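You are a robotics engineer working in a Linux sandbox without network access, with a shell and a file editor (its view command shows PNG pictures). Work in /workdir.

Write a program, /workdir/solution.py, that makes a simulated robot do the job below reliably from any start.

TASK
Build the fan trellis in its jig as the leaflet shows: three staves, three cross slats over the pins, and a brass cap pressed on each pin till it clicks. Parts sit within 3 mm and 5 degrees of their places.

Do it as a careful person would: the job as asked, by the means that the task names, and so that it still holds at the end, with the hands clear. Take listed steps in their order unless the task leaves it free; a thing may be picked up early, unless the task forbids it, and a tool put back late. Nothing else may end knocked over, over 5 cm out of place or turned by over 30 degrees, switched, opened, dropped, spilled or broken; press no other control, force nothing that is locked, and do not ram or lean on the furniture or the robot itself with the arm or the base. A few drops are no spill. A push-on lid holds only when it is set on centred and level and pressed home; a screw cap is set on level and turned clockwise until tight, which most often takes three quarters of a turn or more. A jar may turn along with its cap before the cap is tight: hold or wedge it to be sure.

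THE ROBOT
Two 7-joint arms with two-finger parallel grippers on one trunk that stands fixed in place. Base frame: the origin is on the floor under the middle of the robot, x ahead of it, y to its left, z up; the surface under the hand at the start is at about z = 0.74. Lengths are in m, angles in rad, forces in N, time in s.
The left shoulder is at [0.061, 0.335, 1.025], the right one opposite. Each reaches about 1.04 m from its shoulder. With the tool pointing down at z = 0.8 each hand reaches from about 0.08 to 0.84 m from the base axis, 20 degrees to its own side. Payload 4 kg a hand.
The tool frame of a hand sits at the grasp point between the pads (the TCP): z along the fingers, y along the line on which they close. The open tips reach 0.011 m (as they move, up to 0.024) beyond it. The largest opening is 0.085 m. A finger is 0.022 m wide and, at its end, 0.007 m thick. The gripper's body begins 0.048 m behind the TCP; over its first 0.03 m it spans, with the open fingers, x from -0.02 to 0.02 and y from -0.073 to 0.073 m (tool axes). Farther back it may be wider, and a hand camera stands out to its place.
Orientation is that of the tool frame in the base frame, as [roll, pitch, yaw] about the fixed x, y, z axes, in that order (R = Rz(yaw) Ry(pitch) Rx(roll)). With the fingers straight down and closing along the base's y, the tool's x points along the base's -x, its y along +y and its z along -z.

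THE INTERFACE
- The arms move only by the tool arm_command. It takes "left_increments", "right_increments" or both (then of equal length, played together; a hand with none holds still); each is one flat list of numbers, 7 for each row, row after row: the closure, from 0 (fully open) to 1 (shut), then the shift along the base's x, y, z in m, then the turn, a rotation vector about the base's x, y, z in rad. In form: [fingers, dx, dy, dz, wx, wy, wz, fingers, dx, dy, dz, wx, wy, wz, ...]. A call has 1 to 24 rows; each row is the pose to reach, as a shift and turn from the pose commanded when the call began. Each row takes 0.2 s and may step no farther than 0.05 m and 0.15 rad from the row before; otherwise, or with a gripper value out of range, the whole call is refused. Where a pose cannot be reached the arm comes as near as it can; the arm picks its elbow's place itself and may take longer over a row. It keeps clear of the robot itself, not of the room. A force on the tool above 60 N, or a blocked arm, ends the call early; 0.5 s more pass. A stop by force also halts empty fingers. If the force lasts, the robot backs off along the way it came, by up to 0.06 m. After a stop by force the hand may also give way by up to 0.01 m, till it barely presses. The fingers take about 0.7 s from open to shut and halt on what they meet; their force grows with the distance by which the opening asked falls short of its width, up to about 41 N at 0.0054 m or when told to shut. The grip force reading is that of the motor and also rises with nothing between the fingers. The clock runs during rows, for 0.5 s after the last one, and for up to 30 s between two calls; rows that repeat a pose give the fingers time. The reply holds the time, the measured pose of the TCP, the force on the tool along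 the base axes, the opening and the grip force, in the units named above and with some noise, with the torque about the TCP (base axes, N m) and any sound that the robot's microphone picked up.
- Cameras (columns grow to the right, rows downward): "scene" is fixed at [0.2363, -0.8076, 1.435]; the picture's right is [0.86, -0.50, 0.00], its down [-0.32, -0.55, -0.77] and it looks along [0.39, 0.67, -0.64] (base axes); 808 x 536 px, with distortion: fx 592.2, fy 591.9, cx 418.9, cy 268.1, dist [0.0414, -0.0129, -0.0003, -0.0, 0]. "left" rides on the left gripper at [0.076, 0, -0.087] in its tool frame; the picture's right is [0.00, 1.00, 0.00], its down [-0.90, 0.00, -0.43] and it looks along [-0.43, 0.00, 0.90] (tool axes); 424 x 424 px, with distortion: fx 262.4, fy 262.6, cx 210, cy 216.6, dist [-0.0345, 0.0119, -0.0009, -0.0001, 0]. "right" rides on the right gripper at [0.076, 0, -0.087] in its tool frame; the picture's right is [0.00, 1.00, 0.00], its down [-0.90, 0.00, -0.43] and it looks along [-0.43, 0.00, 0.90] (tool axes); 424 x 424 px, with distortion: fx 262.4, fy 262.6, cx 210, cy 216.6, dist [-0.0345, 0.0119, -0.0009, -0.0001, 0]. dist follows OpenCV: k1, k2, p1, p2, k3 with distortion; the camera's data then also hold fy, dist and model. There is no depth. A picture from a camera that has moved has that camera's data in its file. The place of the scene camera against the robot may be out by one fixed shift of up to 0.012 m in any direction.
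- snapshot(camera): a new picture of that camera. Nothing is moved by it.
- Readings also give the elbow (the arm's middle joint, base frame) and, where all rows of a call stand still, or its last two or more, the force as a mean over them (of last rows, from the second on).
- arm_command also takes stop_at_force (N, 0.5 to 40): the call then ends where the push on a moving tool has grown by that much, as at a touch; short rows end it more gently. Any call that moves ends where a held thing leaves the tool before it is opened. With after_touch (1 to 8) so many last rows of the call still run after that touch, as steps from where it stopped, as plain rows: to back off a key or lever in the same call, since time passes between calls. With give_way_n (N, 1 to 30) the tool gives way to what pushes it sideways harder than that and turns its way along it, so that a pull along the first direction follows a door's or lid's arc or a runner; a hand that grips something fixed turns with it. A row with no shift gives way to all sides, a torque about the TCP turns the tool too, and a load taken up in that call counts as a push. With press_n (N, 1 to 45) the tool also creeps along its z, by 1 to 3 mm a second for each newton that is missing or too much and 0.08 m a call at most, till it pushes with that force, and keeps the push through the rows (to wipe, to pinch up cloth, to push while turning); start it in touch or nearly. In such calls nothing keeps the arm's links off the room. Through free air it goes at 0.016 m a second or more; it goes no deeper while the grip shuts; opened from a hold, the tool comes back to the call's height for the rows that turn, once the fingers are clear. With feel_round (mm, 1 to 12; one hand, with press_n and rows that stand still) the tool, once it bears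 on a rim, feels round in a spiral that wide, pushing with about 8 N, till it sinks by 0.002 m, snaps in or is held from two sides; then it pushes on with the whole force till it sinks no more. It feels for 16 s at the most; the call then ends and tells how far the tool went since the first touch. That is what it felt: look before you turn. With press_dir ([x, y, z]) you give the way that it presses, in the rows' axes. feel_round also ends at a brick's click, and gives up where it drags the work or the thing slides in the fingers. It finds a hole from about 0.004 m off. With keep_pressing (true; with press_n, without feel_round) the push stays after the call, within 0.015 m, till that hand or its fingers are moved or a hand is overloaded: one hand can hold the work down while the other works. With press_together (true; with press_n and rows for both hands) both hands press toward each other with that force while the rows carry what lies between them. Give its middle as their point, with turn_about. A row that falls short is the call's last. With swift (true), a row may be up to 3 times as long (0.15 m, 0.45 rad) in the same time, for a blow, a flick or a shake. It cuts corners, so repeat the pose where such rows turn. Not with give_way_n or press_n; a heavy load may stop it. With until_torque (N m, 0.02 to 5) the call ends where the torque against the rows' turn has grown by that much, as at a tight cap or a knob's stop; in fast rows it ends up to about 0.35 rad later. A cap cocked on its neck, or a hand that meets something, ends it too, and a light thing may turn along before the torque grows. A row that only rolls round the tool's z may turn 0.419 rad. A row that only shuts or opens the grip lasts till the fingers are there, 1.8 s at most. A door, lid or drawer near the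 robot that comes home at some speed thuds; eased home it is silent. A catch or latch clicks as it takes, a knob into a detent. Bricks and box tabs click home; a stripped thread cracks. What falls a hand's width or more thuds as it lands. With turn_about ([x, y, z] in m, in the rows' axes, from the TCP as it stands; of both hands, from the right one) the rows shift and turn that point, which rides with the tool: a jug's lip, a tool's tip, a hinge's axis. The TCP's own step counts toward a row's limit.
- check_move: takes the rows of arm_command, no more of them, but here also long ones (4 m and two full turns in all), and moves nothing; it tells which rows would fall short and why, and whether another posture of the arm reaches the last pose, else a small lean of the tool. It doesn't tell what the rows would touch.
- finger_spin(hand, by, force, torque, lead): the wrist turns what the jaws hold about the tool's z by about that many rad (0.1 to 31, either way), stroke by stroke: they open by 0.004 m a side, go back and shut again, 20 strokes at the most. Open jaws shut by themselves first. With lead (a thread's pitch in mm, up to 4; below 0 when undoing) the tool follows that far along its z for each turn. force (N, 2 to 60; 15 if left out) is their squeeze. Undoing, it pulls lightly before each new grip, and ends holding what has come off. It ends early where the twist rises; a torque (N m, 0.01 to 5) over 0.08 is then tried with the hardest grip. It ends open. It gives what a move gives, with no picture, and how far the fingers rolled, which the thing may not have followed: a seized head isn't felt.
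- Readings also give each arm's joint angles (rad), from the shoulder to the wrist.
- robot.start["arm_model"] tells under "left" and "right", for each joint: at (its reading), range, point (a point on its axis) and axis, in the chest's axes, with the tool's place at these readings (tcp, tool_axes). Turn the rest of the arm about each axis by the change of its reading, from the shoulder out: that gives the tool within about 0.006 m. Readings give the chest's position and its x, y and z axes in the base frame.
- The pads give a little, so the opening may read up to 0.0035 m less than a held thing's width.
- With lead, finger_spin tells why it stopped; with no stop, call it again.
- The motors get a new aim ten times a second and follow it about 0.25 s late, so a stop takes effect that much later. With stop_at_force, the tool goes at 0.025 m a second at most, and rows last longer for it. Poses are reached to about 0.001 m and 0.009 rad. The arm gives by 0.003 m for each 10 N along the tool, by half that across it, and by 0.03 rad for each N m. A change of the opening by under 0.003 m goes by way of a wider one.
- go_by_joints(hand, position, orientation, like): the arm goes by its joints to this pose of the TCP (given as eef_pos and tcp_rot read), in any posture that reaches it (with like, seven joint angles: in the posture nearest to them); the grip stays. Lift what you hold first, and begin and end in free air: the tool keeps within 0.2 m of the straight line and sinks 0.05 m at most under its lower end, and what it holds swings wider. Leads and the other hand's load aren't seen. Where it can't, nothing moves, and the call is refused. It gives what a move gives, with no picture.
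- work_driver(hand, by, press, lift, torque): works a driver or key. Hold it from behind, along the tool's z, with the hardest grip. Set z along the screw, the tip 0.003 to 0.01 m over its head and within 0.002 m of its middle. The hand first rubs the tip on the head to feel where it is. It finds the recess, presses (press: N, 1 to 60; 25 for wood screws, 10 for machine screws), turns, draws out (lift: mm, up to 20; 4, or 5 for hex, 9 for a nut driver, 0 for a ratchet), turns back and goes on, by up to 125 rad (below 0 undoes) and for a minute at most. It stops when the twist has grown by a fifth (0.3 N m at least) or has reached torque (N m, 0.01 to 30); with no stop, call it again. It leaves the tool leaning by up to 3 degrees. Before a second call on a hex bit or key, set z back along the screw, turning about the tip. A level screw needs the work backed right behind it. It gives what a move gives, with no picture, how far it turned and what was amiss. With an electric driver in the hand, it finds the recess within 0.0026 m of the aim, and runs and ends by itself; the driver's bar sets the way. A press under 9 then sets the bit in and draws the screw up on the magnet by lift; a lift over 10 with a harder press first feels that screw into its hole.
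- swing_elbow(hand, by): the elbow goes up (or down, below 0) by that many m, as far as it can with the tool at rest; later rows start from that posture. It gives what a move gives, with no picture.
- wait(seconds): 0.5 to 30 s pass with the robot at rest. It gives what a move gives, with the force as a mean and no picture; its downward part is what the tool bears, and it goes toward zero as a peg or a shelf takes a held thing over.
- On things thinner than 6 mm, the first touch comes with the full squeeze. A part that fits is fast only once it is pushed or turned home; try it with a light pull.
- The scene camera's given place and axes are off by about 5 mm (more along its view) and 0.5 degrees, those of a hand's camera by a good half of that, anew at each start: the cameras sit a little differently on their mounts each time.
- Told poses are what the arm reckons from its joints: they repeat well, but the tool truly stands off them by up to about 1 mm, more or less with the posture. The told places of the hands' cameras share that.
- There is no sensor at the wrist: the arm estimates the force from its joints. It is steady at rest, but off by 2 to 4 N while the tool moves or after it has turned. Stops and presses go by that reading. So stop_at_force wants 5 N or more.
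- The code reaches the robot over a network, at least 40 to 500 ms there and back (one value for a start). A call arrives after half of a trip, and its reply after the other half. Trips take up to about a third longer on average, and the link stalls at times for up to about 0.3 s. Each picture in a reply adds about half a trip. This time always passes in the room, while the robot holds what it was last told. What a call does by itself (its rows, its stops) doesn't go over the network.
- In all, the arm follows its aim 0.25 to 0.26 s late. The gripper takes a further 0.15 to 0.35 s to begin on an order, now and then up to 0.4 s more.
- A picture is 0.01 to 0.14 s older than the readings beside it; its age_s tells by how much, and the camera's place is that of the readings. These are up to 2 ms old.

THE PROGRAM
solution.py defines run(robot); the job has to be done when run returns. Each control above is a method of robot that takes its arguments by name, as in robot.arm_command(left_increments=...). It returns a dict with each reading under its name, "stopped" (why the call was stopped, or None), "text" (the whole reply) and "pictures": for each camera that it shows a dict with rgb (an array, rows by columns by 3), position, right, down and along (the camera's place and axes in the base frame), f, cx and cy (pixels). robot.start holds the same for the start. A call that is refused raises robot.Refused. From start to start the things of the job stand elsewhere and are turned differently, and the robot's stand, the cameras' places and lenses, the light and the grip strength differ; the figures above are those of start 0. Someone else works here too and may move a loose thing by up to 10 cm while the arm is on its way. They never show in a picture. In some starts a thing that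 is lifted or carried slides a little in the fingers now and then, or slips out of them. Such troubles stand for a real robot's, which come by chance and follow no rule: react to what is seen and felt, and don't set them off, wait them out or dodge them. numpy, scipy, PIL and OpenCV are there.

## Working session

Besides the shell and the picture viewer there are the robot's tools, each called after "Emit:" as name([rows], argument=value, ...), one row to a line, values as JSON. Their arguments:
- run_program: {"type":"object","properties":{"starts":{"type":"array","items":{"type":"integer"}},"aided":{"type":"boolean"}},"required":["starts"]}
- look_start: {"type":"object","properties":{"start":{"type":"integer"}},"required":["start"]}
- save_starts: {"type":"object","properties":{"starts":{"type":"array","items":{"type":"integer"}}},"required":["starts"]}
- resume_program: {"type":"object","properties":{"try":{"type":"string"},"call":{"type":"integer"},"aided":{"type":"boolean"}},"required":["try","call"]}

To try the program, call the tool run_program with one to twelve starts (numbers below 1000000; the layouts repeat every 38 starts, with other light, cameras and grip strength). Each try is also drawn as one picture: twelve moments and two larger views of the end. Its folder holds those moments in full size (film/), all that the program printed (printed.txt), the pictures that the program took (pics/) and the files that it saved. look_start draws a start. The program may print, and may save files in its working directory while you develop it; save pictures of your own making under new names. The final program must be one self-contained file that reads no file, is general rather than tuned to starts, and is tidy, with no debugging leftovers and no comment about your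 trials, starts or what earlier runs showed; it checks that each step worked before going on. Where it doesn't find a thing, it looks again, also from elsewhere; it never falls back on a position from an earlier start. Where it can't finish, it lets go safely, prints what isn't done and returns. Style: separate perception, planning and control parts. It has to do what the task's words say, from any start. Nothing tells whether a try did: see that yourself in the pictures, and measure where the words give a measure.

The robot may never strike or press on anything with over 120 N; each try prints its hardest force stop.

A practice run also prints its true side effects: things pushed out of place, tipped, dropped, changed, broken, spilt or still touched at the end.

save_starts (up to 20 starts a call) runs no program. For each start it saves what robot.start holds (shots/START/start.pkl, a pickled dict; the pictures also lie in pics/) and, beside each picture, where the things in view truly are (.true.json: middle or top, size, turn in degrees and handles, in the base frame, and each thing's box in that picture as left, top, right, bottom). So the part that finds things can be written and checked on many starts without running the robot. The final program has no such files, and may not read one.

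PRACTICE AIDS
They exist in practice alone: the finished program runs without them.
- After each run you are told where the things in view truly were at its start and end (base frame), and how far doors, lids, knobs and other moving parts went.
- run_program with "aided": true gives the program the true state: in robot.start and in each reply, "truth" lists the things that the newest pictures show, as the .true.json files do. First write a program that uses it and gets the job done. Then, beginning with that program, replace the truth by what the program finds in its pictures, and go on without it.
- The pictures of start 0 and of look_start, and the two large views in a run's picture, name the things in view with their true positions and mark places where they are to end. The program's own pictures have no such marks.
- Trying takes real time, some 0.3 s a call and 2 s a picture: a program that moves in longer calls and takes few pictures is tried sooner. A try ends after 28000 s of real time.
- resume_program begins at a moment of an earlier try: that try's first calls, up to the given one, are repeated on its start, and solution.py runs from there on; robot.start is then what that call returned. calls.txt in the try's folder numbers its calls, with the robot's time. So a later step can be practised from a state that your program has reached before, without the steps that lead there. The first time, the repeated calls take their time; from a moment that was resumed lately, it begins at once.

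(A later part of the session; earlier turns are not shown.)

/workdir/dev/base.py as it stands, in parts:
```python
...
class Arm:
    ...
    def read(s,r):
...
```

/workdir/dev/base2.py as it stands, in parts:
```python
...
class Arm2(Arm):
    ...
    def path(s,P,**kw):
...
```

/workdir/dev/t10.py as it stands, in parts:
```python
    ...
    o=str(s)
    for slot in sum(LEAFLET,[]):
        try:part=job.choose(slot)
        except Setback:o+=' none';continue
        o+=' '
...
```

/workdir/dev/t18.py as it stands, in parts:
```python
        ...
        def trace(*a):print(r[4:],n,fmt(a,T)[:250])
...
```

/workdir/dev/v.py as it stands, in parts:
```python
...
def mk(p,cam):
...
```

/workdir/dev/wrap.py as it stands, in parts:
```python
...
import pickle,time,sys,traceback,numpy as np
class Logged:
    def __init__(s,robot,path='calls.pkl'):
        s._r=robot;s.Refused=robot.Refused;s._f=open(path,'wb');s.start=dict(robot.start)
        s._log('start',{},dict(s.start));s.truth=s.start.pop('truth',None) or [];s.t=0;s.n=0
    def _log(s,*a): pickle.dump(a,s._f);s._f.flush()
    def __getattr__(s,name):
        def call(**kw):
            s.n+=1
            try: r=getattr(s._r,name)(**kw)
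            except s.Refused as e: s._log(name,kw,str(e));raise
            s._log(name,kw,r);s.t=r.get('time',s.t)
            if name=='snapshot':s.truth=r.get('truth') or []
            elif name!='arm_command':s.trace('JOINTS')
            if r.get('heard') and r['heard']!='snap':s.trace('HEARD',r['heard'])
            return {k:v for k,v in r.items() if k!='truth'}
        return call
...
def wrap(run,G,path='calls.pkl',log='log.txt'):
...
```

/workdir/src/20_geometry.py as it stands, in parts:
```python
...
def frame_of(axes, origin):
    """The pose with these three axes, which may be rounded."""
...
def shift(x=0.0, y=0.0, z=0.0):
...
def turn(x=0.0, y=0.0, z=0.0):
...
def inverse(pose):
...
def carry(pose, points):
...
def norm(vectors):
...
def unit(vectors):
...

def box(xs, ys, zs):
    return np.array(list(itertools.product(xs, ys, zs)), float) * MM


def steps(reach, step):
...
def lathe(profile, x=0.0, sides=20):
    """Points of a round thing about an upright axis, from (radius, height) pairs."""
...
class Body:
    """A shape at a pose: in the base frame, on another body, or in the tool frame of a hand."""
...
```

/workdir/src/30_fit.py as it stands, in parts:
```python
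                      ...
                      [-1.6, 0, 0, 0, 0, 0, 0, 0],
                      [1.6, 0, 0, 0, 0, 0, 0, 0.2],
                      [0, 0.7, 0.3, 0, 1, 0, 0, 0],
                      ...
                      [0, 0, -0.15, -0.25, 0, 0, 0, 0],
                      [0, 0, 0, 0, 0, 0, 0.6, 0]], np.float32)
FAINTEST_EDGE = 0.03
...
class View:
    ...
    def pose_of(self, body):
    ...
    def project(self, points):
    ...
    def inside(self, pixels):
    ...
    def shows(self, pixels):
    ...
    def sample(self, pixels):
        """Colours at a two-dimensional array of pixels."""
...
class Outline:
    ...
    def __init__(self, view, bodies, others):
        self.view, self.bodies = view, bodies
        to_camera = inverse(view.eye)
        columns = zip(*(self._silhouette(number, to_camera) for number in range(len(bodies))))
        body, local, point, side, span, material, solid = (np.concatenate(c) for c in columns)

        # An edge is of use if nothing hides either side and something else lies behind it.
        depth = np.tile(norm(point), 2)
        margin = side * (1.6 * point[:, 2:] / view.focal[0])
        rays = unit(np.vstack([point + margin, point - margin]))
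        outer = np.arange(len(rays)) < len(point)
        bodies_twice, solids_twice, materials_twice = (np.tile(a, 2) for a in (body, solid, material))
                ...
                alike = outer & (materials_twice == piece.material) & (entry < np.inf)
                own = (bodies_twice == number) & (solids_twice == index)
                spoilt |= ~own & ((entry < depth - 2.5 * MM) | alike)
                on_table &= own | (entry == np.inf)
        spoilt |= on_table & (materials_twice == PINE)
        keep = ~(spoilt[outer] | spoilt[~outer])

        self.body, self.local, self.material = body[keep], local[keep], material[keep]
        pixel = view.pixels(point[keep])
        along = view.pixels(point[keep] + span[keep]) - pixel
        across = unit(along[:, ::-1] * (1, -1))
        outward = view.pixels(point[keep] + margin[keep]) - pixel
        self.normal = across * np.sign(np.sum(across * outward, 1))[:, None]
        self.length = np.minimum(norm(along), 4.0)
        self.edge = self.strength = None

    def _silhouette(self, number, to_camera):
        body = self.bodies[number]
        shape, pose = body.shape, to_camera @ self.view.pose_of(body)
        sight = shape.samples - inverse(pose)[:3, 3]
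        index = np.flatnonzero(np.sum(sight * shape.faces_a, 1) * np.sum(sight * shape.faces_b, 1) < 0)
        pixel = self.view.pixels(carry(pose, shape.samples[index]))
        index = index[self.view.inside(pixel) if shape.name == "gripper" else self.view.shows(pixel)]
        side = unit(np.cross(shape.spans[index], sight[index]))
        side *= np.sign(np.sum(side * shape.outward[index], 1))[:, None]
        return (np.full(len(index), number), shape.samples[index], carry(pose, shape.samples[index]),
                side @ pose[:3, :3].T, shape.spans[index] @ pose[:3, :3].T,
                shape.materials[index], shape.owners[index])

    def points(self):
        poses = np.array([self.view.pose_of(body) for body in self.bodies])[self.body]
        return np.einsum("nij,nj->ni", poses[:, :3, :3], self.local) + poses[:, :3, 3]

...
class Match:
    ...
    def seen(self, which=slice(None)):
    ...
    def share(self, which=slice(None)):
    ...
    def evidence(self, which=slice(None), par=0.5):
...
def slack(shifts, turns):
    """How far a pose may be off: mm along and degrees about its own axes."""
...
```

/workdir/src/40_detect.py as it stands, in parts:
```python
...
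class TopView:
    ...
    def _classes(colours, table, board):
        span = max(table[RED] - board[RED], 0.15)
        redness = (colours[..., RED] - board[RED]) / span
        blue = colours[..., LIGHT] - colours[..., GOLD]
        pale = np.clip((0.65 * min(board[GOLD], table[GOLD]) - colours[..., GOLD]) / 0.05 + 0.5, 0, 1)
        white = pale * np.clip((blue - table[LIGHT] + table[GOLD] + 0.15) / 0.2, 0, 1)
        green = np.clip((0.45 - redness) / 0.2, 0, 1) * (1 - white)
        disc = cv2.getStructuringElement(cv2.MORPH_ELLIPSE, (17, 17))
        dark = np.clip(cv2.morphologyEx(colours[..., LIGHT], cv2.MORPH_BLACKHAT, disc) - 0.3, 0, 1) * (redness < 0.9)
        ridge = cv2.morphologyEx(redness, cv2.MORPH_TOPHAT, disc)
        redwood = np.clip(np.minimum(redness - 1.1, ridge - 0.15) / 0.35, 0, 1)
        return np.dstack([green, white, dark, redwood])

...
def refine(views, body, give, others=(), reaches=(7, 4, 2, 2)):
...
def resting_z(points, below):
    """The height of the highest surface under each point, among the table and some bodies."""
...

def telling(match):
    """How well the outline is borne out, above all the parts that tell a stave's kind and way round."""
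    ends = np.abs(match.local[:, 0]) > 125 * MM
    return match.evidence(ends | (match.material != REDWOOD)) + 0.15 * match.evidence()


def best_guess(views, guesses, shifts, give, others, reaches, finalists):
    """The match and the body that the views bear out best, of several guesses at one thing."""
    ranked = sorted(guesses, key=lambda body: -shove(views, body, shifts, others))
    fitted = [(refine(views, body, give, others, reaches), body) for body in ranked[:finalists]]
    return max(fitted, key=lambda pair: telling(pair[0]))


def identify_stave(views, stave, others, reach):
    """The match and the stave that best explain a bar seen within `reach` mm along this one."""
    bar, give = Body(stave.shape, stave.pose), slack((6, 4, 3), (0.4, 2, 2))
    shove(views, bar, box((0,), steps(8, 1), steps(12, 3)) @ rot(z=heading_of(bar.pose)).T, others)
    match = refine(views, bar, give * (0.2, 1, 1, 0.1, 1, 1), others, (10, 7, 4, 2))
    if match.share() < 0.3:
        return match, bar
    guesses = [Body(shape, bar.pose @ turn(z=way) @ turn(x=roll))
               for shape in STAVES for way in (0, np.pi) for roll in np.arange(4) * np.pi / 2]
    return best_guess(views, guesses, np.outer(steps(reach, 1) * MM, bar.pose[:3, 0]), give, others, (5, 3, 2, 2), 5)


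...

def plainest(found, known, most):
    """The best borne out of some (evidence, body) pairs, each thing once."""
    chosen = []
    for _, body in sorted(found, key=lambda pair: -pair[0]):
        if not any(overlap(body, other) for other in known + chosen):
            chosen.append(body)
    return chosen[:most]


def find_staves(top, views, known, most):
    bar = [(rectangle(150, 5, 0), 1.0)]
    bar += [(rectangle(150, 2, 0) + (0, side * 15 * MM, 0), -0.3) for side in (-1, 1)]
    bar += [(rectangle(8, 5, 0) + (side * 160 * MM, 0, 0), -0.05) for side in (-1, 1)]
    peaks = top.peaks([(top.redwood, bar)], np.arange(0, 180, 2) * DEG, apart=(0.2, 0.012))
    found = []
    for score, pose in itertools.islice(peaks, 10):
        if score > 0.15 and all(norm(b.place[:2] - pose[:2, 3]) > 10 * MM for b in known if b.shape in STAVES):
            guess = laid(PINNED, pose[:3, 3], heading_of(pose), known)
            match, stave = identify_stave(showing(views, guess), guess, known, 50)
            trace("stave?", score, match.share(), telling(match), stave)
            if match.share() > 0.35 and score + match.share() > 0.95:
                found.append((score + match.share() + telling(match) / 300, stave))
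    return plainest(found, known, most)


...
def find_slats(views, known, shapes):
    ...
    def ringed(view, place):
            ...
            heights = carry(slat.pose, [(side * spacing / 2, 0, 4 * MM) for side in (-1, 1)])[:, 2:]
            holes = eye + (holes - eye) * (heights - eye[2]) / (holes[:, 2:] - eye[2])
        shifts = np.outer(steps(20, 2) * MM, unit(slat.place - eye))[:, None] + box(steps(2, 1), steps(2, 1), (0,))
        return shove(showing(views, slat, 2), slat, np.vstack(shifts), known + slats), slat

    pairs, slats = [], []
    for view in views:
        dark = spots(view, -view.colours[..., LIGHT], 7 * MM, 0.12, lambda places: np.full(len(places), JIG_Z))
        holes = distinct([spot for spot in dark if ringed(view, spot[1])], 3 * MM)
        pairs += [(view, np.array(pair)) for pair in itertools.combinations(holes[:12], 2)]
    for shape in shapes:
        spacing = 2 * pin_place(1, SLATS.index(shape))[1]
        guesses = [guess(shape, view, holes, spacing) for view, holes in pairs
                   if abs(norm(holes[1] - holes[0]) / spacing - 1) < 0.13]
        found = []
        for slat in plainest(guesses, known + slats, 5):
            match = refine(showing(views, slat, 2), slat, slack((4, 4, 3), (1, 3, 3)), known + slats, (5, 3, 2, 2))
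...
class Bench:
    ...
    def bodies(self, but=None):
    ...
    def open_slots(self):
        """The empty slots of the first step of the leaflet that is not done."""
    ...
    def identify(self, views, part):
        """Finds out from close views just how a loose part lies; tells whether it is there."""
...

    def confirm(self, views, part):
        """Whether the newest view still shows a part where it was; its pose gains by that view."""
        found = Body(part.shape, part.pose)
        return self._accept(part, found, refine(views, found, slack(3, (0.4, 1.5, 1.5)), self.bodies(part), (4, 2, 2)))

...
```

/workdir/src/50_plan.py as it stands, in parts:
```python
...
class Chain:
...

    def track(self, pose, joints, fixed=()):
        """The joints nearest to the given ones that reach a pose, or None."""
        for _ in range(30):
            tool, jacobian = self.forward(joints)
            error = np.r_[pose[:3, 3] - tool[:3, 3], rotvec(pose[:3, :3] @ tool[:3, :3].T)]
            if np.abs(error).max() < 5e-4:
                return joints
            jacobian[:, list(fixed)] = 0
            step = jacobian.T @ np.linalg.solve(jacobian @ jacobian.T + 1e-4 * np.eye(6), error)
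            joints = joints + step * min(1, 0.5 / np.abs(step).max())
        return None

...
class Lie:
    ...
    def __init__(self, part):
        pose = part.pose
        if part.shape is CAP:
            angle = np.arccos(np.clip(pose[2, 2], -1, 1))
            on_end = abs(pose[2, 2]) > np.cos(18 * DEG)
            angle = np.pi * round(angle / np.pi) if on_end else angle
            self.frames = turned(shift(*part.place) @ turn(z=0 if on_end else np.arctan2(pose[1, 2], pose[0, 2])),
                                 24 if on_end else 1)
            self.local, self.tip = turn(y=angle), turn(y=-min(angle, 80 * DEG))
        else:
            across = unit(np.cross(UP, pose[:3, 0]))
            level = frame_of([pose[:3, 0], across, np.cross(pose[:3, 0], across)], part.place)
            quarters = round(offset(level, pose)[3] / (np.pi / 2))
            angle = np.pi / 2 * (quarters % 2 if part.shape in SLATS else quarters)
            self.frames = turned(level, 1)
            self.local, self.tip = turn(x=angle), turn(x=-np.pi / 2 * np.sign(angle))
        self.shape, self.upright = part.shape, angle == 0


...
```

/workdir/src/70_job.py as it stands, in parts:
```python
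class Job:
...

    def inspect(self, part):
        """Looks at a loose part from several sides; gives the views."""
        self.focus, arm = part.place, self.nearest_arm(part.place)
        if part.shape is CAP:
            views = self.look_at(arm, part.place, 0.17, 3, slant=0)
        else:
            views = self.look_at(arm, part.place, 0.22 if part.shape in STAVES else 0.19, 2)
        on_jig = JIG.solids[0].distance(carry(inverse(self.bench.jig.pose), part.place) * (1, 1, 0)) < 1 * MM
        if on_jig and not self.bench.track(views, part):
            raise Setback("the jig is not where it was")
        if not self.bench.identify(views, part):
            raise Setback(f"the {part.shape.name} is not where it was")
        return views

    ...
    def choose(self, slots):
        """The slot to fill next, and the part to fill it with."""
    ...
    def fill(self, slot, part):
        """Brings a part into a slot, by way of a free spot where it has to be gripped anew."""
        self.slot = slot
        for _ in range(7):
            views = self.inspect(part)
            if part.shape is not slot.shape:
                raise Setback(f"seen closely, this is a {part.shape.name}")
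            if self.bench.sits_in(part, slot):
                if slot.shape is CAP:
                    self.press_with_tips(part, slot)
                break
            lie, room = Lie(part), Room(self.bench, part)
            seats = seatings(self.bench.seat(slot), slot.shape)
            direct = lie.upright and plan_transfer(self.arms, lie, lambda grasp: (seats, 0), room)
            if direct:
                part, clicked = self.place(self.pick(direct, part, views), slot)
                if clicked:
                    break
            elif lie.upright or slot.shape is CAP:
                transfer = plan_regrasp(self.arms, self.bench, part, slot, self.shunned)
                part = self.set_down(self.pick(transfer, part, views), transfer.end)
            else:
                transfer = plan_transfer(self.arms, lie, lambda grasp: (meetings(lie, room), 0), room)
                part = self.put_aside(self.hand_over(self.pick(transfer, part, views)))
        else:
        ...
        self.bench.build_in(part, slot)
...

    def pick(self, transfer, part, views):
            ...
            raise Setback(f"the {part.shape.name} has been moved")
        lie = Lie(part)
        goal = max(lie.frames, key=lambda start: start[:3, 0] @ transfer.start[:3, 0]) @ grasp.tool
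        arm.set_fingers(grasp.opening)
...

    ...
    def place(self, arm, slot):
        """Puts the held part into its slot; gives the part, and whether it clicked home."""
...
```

View /workdir/dev/a.png

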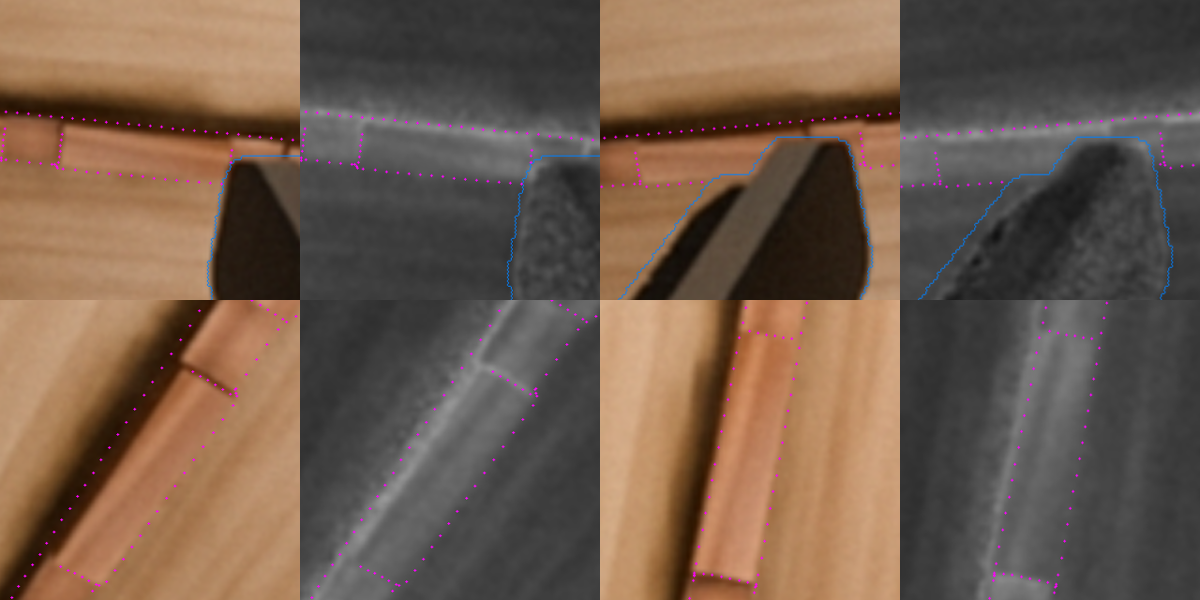

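```bash
cd /workdir; python - <<'E'
import sys;sys.path.insert(0,'dev');from ed import F
with F('30') as f:
    f.span("        columns = zip(*(self._silhouette","        pixel = view.pixels(point[keep])",'''        columns = zip(*(self._edges(number, to_camera) for number in range(len(bodies))))
        body, local, point, side, span, material, solid, inner, foot = (np.concatenate(c) for c in columns)

        # An edge is of use if nothing hides either side and something else lies behind it.
        depth = np.tile(norm(point), 2)
        margin = side * (1.6 * point[:, 2:] / view.focal[0])
        rays = unit(np.vstack([point + margin, point - margin]))
        outer = np.arange(len(rays)) < len(point)
        bodies_twice, solids_twice, materials_twice = (np.tile(a, 2) for a in (body, solid, material))
        hidden, alike, backed = np.zeros((3, len(rays)), bool)
        for number, other in enumerate(bodies + [b for b in others if b not in bodies]):
            back = inverse(to_camera @ view.pose_of(other))
            turned = rays @ back[:3, :3].T
            for index, piece in enumerate(other.shape.solids):
                entry = piece.entry(back[:3, 3], turned)
                entry[(bodies_twice == number) & (solids_twice == index)] = np.inf
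                hidden |= entry < depth - 2.5 * MM
                alike |= (entry < np.inf) & (materials_twice == piece.material)
                backed |= (entry < np.inf) & (bodies_twice != number)
        # Against the wooden table, pine does not show, and of redwood only the upper edges do.
        on_table = ~backed[outer]
        faint = on_table & ((material == PINE) | (material == REDWOOD) & foot)
        keep = ~hidden[outer] & ~hidden[~outer] & np.where(inner, on_table, ~alike[outer] & ~faint)

        self.body, self.local, self.material = body[keep], local[keep], np.where(inner, CREASE, material)[keep]
''')
    f.span("    def _silhouette(","    def points(",'''    def _edges(self, number, to_camera):
        """A body's samples in the picture: on its silhouette, and on a stave's inner edges."""
        body = self.bodies[number]
        shape, pose = body.shape, to_camera @ self.view.pose_of(body)
        sight = shape.samples - inverse(pose)[:3, 3]
        facing_a, facing_b = (np.sum(sight * faces, 1) < 0 for faces in (shape.faces_a, shape.faces_b))
        inner = facing_a & facing_b & (shape.materials == REDWOOD)
        index = np.flatnonzero((facing_a != facing_b) | inner)
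        pixel = self.view.pixels(carry(pose, shape.samples[index]))
        index = index[self.view.inside(pixel) if shape.name == "gripper" else self.view.shows(pixel)]
        side = unit(np.cross(shape.spans[index], sight[index]))
        side *= np.sign(np.sum(side * shape.outward[index], 1))[:, None]
        foot = shape.outward[index] @ self.view.pose_of(body)[2, :3] < -0.5
        return (np.full(len(index), number), shape.samples[index], carry(pose, shape.samples[index]),
                side @ pose[:3, :3].T, shape.spans[index] @ pose[:3, :3].T,
                shape.materials[index], shape.owners[index], inner[index], foot)

''')
    f.r("[1.6, 0, 0, 0, 0, 0, 0, 0.2]","[1.3, 0, 0, 0, 0.3, 0, 0.05, 0.2]")
    f.r("[0, 0, 0, 0, 0, 0, 0.6, 0]","[0, 0, 0, 0, 0, 0, 0.5, 0]")
with F('40') as f:
    f.span("def telling(match):","def best_guess(",'''def brassiness(views, body):
    """The evidence that a body's brass pieces look more golden than what is round them."""
    centres = [carry(body.pose, solid.middle) for solid in body.shape.solids if solid.material == BRASS]
    total = 0.0
    for view, centre in itertools.product(views, centres):
        pixels = view.project(np.vstack([centre, centre + lathe([(14, 0)], sides=12)]))
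        gold = view.sample(pixels[None])[0, :, GOLD]
        total += view.shows(pixels[0]) * 25 * (np.clip((gold[0] - np.median(gold[1:])) / 0.25, 0, 1) - 0.4)
    return total


def telling(match, views):
    """How well a part is borne out, above all by what tells its kind and its way round."""
    body = match.bodies[0]
    ends = np.abs(match.local[:, 0]) > 125 * MM
    upper = match.local[:, 2] > 6.5 * MM
    marks = ends | upper & (np.abs(match.local[:, 1]) < 6.5 * MM) | (body.shape not in STAVES)
    return match.evidence(marks) + 0.15 * match.evidence() + (brassiness(views, body) if body.shape is PINNED else 0)


''')
    f.r("telling(pair[0]))","telling(pair[0], views))")
    f.s=f.s.replace("telling(match)","telling(match, views)")
    f.r("def plainest(",'''def behind_board(place, known):
    return any(body.shape is BOARD and carry(inverse(body.pose), place)[0] > 0.155 for body in known)


def plainest(''')
    f.r("        if score > 0.15 and all(norm(b.place[:2] - pose[:2, 3]) > 10 * MM for b in known if b.shape in STAVES):",
"""        staves = [body for body in known + [stave for _, stave in found] if body.shape in STAVES]
        taken = any(np.abs(carry(inverse(stave.pose) @ pose, box((-40, 40), (0,), (0,)) + (0, 0, stave.place[2]))[:, 1:]).max() < 8 * MM
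                    for stave in staves)
        if score > 0.25 and len(found) <= most and not taken and not behind_board(pose[:3, 3], known):""")
    f.r("if ringed(view, spot[1])]","if ringed(view, spot[1]) and not behind_board(spot[1], known)]")
E
python dev/t18.py '007*' identify sta | cut -c1-110 | grep -e 'start2 79' -e NONE -e 't[0-9][0-9]' ;  python dev/t18.py 007_start2 find_parts 100 140 | grep -v slat;python dev/t18.py 007_start0 find_parts 0 110 | grep -v slat;  python dev/t18.py '007_start[01]' track_load 0 250
```

```text
start1 64 accept pinned stave 0.80 0.78 610 <pinned NONE [632.8 56.9 762.4]>
start1 84 accept pinned stave 0.86 0.82 523 <pinned NONE [688.2 67.1 758.8]>
start2 65 accept pinned stave 0.82 0.82 631 <pinned NONE [581.0 111.1 760.1]>
start2 79 accept notched stave 0.46 0.49 1.11e+03 <notched e[3.4 -0.2 2.0] t25/0>
start3 75 accept pinned stave 0.83 0.81 635 <pinned NONE [482.5 47.6 761.3]>
start2 106 in slot? 0.17 notched stave
start2 106 stave? 0.94 0.94 503 <pinned e[1.2 -0.5 1.2] t0/0>
start2 106 stave? 0.90 0.81 298 <pinned e[0.5 -0.1 -0.5] t4/5>
start2 106 stave? 0.80 0.53 79.5 <pinned NONE [345.1 357.9 750.8]>
start2 106 stave? 0.38 0.14 -312 <pinned NONE [720.7 361.4 771.9]>
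start2 106 stave? 0.32 0.54 -3.43 <pinned NONE [573.0 264.6 747.7]>
start2 106 stave? 0.32 0.67 21.9 <pinned NONE [761.0 264.6 747.3]>
start2 106 => 9.26  sh0  me0  lo0  pi1  pi1  pi292/-49!  c0  c0  c0  c1  c![0.34 0.22 0.75]  c7  c7
start2 138 in slot? 0.18 notched stave
start2 138 stave? 0.96 0.94 356 <pinned e[1.1 -0.5 1.3] t0/0>
start2 138 stave? 0.92 0.87 248 <pinned e[0.9 -0.3 -2.0] t4/5>
start2 138 stave? 0.79 0.64 37.4 <notched e[8.4 0.5 -13.5] t179/0>
start2 138 stave? 0.33 0.12 -199 <pinned NONE [727.8 356.3 766.6]>
start2 138 stave? 0.30 0.64 96.6 <pinned NONE [762.3 264.6 747.6]>
start2 138 stave? 0.29 0.21 -238 <pinned NONE [502.4 563.6 762.3]>
start2 138 stave? 0.28 0.53 -16 <notched NONE [208.6 -235.6 752.2]>
start2 138 stave? 0.28 0.23 -213 <pinned NONE [473.9 268.5 763.6]>
start2 138 => 7.86  sh1  me1  lo1  pi1  pi1  no8  c1  c0  c1  c7  c1  c![0.34 0.22 0.75]  c![0.34 0.29 0.75]
start0 43 in slot? 0.0922 notched stave
start0 43 stave? 0.98 0.92 229 <notched e[-0.6 -0.4 1.7] t0/0>
start0 43 stave? 0.97 0.94 382 <pinned e[-0.1 -0.6 1.0] t0/0>
start0 43 stave? 0.94 0.88 282 <pinned e[-0.7 -0.3 1.8] t1/0>
start0 43 stave? 0.31 0.61 6.56 <pinned NONE [759.0 224.5 750.6]>
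start0 43 stave? 0.31 0.27 -321 <pinned NONE [510.7 225.0 768.1]>
start0 43 stave? 0.30 0.30 -324 <pinned NONE [505.6 284.7 765.0]>
start0 43 stave? 0.29 0.64 -12.2 <pinned NONE [756.9 284.3 747.4]>
start0 43 => 9.95  sh1  me0  lo1  pi1  pi1  no1  c2  c2  c1  c1  c0  c![ 0.95 -0.4   0.75]  c8
start0 102 in slot? 0.0986 left pinned stave
start0 102 in slot? 0.12 right pinned stave
start0 102 stave? 0.96 0.93 476 <pinned e[0.0 -0.3 1.3] t0/0>
start0 102 stave? 0.93 0.93 307 <pinned e[-0.5 -1.0 2.2] t1/0>
start0 102 stave? 0.34 0.72 246 <pinned NONE [739.8 284.6 765.7]>
start0 102 => 9.02  sh1  me1  lo1  pi0  pi1  c2  c2  c1  c1  c1
start0 55 load 0.75 413 [-0.1 0.0 0.0 -0.0 0.1 0.1] <notched e[-1.1 -0.9 -0.6] t0/0>
start0 57 load 0.75 413 [0.5 0.0 0.7 -0.0 -0.5 -0.0] <notched e[-0.9 -0.3 0.7] t1/0>
start0 115 load 0.77 455 [0.6 0.0 -2.8 -0.1 0.9 0.0] <pinned e[-0.4 -0.5 1.7] t1/1>
start0 117 load 0.74 461 [-0.8 -0.1 -1.3 -0.0 0.5 -0.0] <pinned e[-0.6 -0.6 0.8] t0/0>
start0 135 load 0.60 391 [-1.1 0.2 -2.3 -0.1 1.7 -0.1] <pinned e[-1.5 -1.5 -0.3] t2/0>
start0 137 load 0.65 457 [-0.6 0.0 -1.0 -0.1 0.4 -0.1] <pinned e[-0.7 -1.5 -1.2] t0/2>
start0 158 load 0.77 342 [0.3 -0.0 -1.4 0.0 -1.1 0.3] <short e[0.7 -0.6 -0.0] t1/1>
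start0 160 load 0.71 396 [0.0 -0.1 0.4 -0.0 -0.1 0.0] <short e[0.2 -0.9 0.4] t0/1>
start0 178 load 0.69 243 [-1.2 0.1 -2.6 -0.0 2.2 -0.1] <medium e[-0.6 -0.3 2.2] t2/5>
start0 180 load 0.72 275 [-1.3 0.0 -1.1 -0.0 -0.3 -0.0] <medium e[-1.2 -0.5 2.1] t0/2>
start1 55 load 0.82 387 [-0.3 0.0 -0.2 -0.0 -0.1 -0.2] <notched e[0.2 0.4 0.0] t0/0>
start1 57 load 0.77 384 [0.2 -0.0 0.2 0.0 -0.3 0.0] <notched e[-0.2 0.1 -0.2] t0/0>
start1 75 load 0.73 365 [-1.3 -0.0 -2.6 0.0 1.5 0.0] <pinned e[-0.0 0.2 0.7] t2/0>
start1 77 load 0.71 398 [-0.1 0.0 -0.6 -0.0 -0.5 0.0] <pinned e[-0.3 0.5 0.3] t1/1>
start1 95 load 0.81 433 [-0.0 -0.0 -0.9 0.1 -0.7 -0.1] <pinned e[-0.2 -0.1 1.4] t1/0>
start1 97 load 0.74 434 [-0.7 0.1 -1.2 -0.0 0.6 0.1] <pinned e[0.5 0.9 -0.0] t1/1>
start1 116 load 0.78 348 [-0.1 -0.1 -0.2 -0.0 1.5 0.0] <short e[-0.0 0.1 -0.6] t1/1>
start1 118 load 0.76 380 [-0.0 0.0 -0.2 -0.0 -0.2 0.0] <short e[-0.1 0.2 -1.5] t0/0>
start1 136 load 0.82 400 [-0.4 -0.0 0.3 0.0 -0.8 -0.1] <medium e[-0.5 0.4 -0.6] t1/0>
start1 138 load 0.86 424 [-0.1 -0.0 -0.0 0.0 -0.2 0.0] <medium e[-0.2 0.6 -0.2] t0/0>
start1 156 load 0.80 379 [-0.0 0.1 -0.7 -0.0 0.5 0.0] <long e[-1.2 0.6 -0.1] t0/1>
start1 158 load 0.89 383 [-0.1 -0.1 0.1 -0.0 -0.2 0.0] <long e[-0.8 -0.3 0.4] t1/1>
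start1 180 load 0.58 71.1 [-0.3 0.0 -0.1 -0.0 0.0 0.0] <cap e[-0.6 0.4 -0.5] t0/1>
start1 182 load 0.60 69.2 [0.4 -0.1 -0.1 -0.0 0.0 0.0] <cap e[-0.3 -0.1 -0.5] t0/0>
start1 245 load 0.73 67.3 [0.7 -0.1 -0.2 -0.0 0.0 0.0] <cap e[-0.0 0.4 -0.7] t0/0>
start1 247 load 0.68 61.9 [0.7 0.2 -0.1 -0.0 0.0 0.0] <cap e[-0.1 0.1 -1.1] t0/1>
```

```bash
cd /workdir; python - <<'E'
import sys;sys.path.insert(0,'dev');from ed import F
with F('20') as f:
    f.r("def box(",'''def levelled(pose):
    """The pose rolled about its own x until its y is level."""
    across = unit(np.cross(UP, pose[:3, 0]))
    return frame_of([pose[:3, 0], across, np.cross(pose[:3, 0], across)], pose[:3, 3])


def box(''')
with F('50') as f:
    f.span("            across = unit(np.cross(UP, pose[:3, 0]))","            quarters","            level = levelled(pose)\n")
with F('40') as f:
    f.r("bar, give = Body(stave.shape, stave.pose),","bar, give = Body(stave.shape, levelled(stave.pose)),")
    f.r("steps(8, 1), steps(12, 3)) @","steps(10, 1), steps(6, 2) + 3) @")
    f.span("    guesses = [Body(shape, bar.pose @ turn(z=way)","    return best_guess(views, guesses, np.outer",'''    guesses = [Body(shape, bar.pose @ turn(z=way) @ turn(x=roll * DEG))
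               for shape, rolls in ((NOTCHED, (0, 90, -90, 180)), (PINNED, (0, 90, -90)))
               for roll in rolls for way in (0, np.pi)]
''')
    f.r("        return np.dstack([green, white, dark, redwood])","        lit = np.clip(colours[..., LIGHT] - table[LIGHT] + 1.6, 0.2, 1)\n        return np.dstack([green, white, dark, redwood * lit])")
    f.span("    def confirm(","    def track(",'''    def confirm(self, views, part, least=0.45):
        """Whether the newest view shows a part where it was thought to be; its pose gains by the views."""
        found = Body(part.shape, part.pose)
        match = refine(views, found, slack(3, (0.3, 1.5, 1.5)), self.bodies(part), (4, 2, 2))
        return self._accept(part, found, match, least)

    @staticmethod
    def _accept(part, found, match, least=0.42):
        trace("accept", found.shape.name, match.share(), match.share(match.newest), match.seen(match.newest), found)
        if match.share() < least or match.evidence(match.newest, par=least - 0.07) < 0:
            return False
        part.shape, part.local = found.shape, found.pose
        return True

    def ground(self, part):
        """Corrects a part's height by what it rests on."""
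        points = carry(part.pose, part.shape.samples)
        hover = (points[:, 2] - resting_z(points, self.bodies(part))).min()
        if -2.5 * MM < hover < 3.5 * MM:
            part.local = shift(z=-hover) @ part.local

''')
with F('70') as f:
    f.r('''        lie = Lie(part)
        goal = max''','''        self.bench.ground(part)
        lie = Lie(part)
        goal = max''')
    f.r("            lie, room = Lie(part)","            self.bench.ground(part)\n            lie, room = Lie(part)")
    f.r("    def inspect(self, part):","    def inspect(self, part, placed):")
    f.r("        if not self.bench.identify(views, part):","        if not (placed and self.bench.confirm(views, part, 0.6) or self.bench.identify(views, part)):")
    f.r("        self.slot = slot\n","        self.slot, direct = slot, None\n")
    f.r("self.inspect(part)","self.inspect(part, placed=direct and slot.shape is not CAP)")
E
python dev/t18.py '007*' identify sta | cut -c1-110 | grep -e 'start2 79' -e NONE -e 't[0-9][0-9]' ;  python dev/t18.py 007_start2 find_parts 100 210 | grep -e '=>' -e 'stave. 0.[6-8]'
python - <<'E'
s=open('/workdir/dev/wrap.py').read()
s=s.replace("""            s.n+=1
""","""            s.n+=1;inj=name=='arm_command' and s.inject(kw)
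""").replace("""            s._log(name,kw,r);s.t=""","""            if inj:r=s._r.arm_command(**{inj:[1,0,0,0,0,0,0]});r['stopped']='INJECTED DROP'
            s._log(name,kw,r);s.t=""").replace("""    def __getattr__(s,name):
        def call""","""    def inject(s,kw):
        k=[k for k in kw if 'incre' in k][0];R=np.reshape(kw[k],(-1,7)).copy()
        armed,s.armed=s.armed,len(R)==1 and R[0,0]==1
        if armed and len(R)>6 and R[-1,3]>.01 and s.rng.random()<s.p and s.left>0:
            i=s.rng.integers(2,len(R)-2);R[i:,0]=.5;kw[k]=R[:i+3].ravel().tolist();s.left-=1;return k
    def __getattr__(s,name):
        def call""").replace("s.t=0;s.n=0","s.t=0;s.n=0;s.armed=False;s.p,s.left=DROPS;s.rng=np.random.default_rng()").replace("class Logged:","DROPS=[0,0]\nclass Logged:")
open('/workdir/dev/wrap.py','w').write(s)
E
cat > dev/mk.sh <<'E'
#!/bin/bash
# mk.sh clean | dev [drop chance,most drops] [extra.py]
cd /workdir
if [ "$1" = clean ]; then cat src/*.py | grep -v '^ *trace(' > solution.py; else
cat src/*.py $3 > solution.py; echo "
import sys;sys.path.insert(0,'/workdir/dev');import wrap as _w;_w.DROPS[:]=${2:-0,0};run=_w.wrap(run,globals())" >> solution.py; fi
python -m py_compile solution.py
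E
python - <<'E'
s=open('/workdir/dev/t10.py').read()
s=s.replace("""    for slot in sum(LEAFLET,[]):
        try:part=job.choose(slot)
        except Setback:o+=' none';continue""","""    while B.open_slots():
        try:slot,part=job.choose(B.open_slots())
        except Setback:o+=' none';break""")
open('/workdir/dev/t10.py','w').write(s)
E
python dev/t10.py "range(38)"
```

```text
start2 79 accept notched stave 0.28 0.36 807 <notched e[14.1 1.2 14.2] t4/0>
start2 106 stave? 0.89 0.81 299 <pinned e[0.5 -0.1 -0.5] t4/5>
start2 106 stave? 0.71 0.53 79.5 <pinned NONE [345.1 357.9 750.8]>
start2 106 => 10.2  sh0  me0  lo0  pi1  pi1  pi292/-49!  c0  c0  c0  c1  c![0.34 0.22 0.75]  c7  c7
start2 138 stave? 0.68 0.63 31.7 <notched e[9.4 0.0 -11.9] t178/0>
start2 138 => 7.91  sh1  me1  lo1  pi1  pi1  no9  c1  c0  c1  c7  c1  c![0.34 0.22 0.75]  c![0.34 0.28 0.75]
start2 170 stave? 0.71 0.48 -66.5 <notched e[11.4 -1.5 -1.9] t90/0>
start2 170 => 10.3  sh1  me0  lo0  pi1  pi1  no14  c1  c0  c1  c2  c0  c1  c![0.97 0.6  0.75]  c![0.35 0.23 0.76]  c![ 0.97 -0.61  0.75]
start2 203 stave? 0.67 0.52 -17.5 <notched e[7.1 -0.4 -11.6] t90/0>
start2 203 => 8.77  sh0  me1  pi1  pi1  no10/-179!  c1  c1  c0  c1  c![ 0.95 -0.14  0.75]  c![0.35 0.34 0.75]
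0 L0 L0 L0 R0 R0 R9 R0 R9 R0 R9 R0 R9 1s
1 L0 L9 L0 R0 R9 R9 R18 L9 R9 L0 R0 R26 1s
2 L0 L0 L9 R0 R9 R0>L9 L0 L9 R0 R9 L9 R34(9) 3s
3 L9>L9 L0 L0 R0 R0 R0 R18 R0 R0 R0 R34>R0 R34>R0 5s
4 L0 L0 L0 R9 R0 R0 R9 L0 R18 R34>R0 R0 R9>R34>R0 5s
5 L0 L0 L0 R9 R0 R0 R0 R34(10)>R34>R0 R0 L0 R0 R9 4s
6 L0 L0 L0 R9 R9 R9 R0 L34(7) R18 R0 R9 R9 3s
7 L0 L18 L0 R0 R9 R18 L34>L0 L9 R0 R0 R9(5)>R9 R18 4s
8 L0 L0 L0 R0 R0 R0 R0 R18 R0 R9 R0 R0 1s
9 L0 L9 L0 R0 R0 R9 R18 R9 R26(12)>R9 R0 R0 R0 2s
10 L9 L9 L0 R9 R9 R18 L26 R18 L0 R18 L0 R0 1s
11 L0 L9 L0 R0 R0 R9 R18 R9 R9 R0 R18 R0 1s
12 L0 L0 L0 R9 R9 R9>L18 R0 R18 R0 R9(8)>L0 R18 R18 4s
13 L18 L0>L0>L0>L0>L0> L0 R9 R18 R18 L18 R18 R18 L9 R9 R0 4s
14 L9 L18 L9 R9 R9 R9 R18 R9 R9 R0 R26(5) R34>R0 3s
15 L0 L0 L0 R0 R0 R9 L0 R9 R9 R0 R0 R9 1s
16 L0 L9 L0 R0 R9 R18 L0 L9 R18 L0 L34(4) R9 2s
17 L0 L0 L0 R9 R9 R9 R9 R9 R18 R34(7)>L34>R0 R0 R18 4s
18 L0 L0 L0>R18 R9 R9 R18 R26(15)>R0 R9 R18 R18(4) R26(5) R34(5) 4s
19 L0 L0 L0 R0 R9 R18 L18 L0 L0 L0 R0 R0 1s
20 L0 L0 L18 R9 R9 R18 R18 L0 L9 R9 R18 R18(3)>R34>L9 3s
21 L0>L0 L0 L0 R9 R9 R9 R0 R0 R18 R0 R9 R34(3)>R9>R9 4s
22 L0 L0 L0 R0 R0 R0 R0 R0 R0 R9 R0 R0 1s
23 L9 L9 L9 R0 R9 R18 R0 R9 R0 R9(4) R9(7) R18 2s
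24 L9 L9>L0 L0 R9 R0 R0 R0 R0 R0 R9 R9 R9 2s
25 L0 L0 L0 L18 R9 R0 L0 L0 L26(5) L18 R18 R26(5) 3s
26 L26(4) L9 L0 R9 R9 R9 R0 R0 R0 L26(3) R18 R9 1s
27 L0 L0 L0 R9 R0 R0 R9 R0 R0 R9 R0 R0 1s
28 L0(4) L0 L0>R18 R9 R18 R9>L0 L0 L0 L0 R9 R18 L18 3s
29 L0 L9 L0 R9 R0 R0 R9 R0 R0 L0 R18 R0 1s
30 L0 L0 L9 R0 R9 R0>L18 R0 R9 R0 R0 R9 R9(5)>L34>L0 4s
31 L9 L9 L9 R9 R9 R18 L26 R9(5)>L9 R18 L0 R9 R9 2s
32 L9 L0 L0 R9 R0 R0 R0 R0 R0 R9 R0 R0 1s
33 L0 L9 L0 R9 R0 R9 L0 R9 R34(4) R0 R0 R34>R0 3s
34 L9 L0 L9 R0 R0 R0 R0 R0 R0 R0 R0 R0 1s
35 L0 L0 L9 R0 R0 R0>L18 R0 R0 R0 R0 R26(7) R9 3s
36 L0 L9 L0 R9 R9 R9 R0 R0 R0 R0 R9 R18 1s
37 L9 L9 L9 R9 R18 R18 L18 L18 R18 L9 R18(4) R0 1s
```

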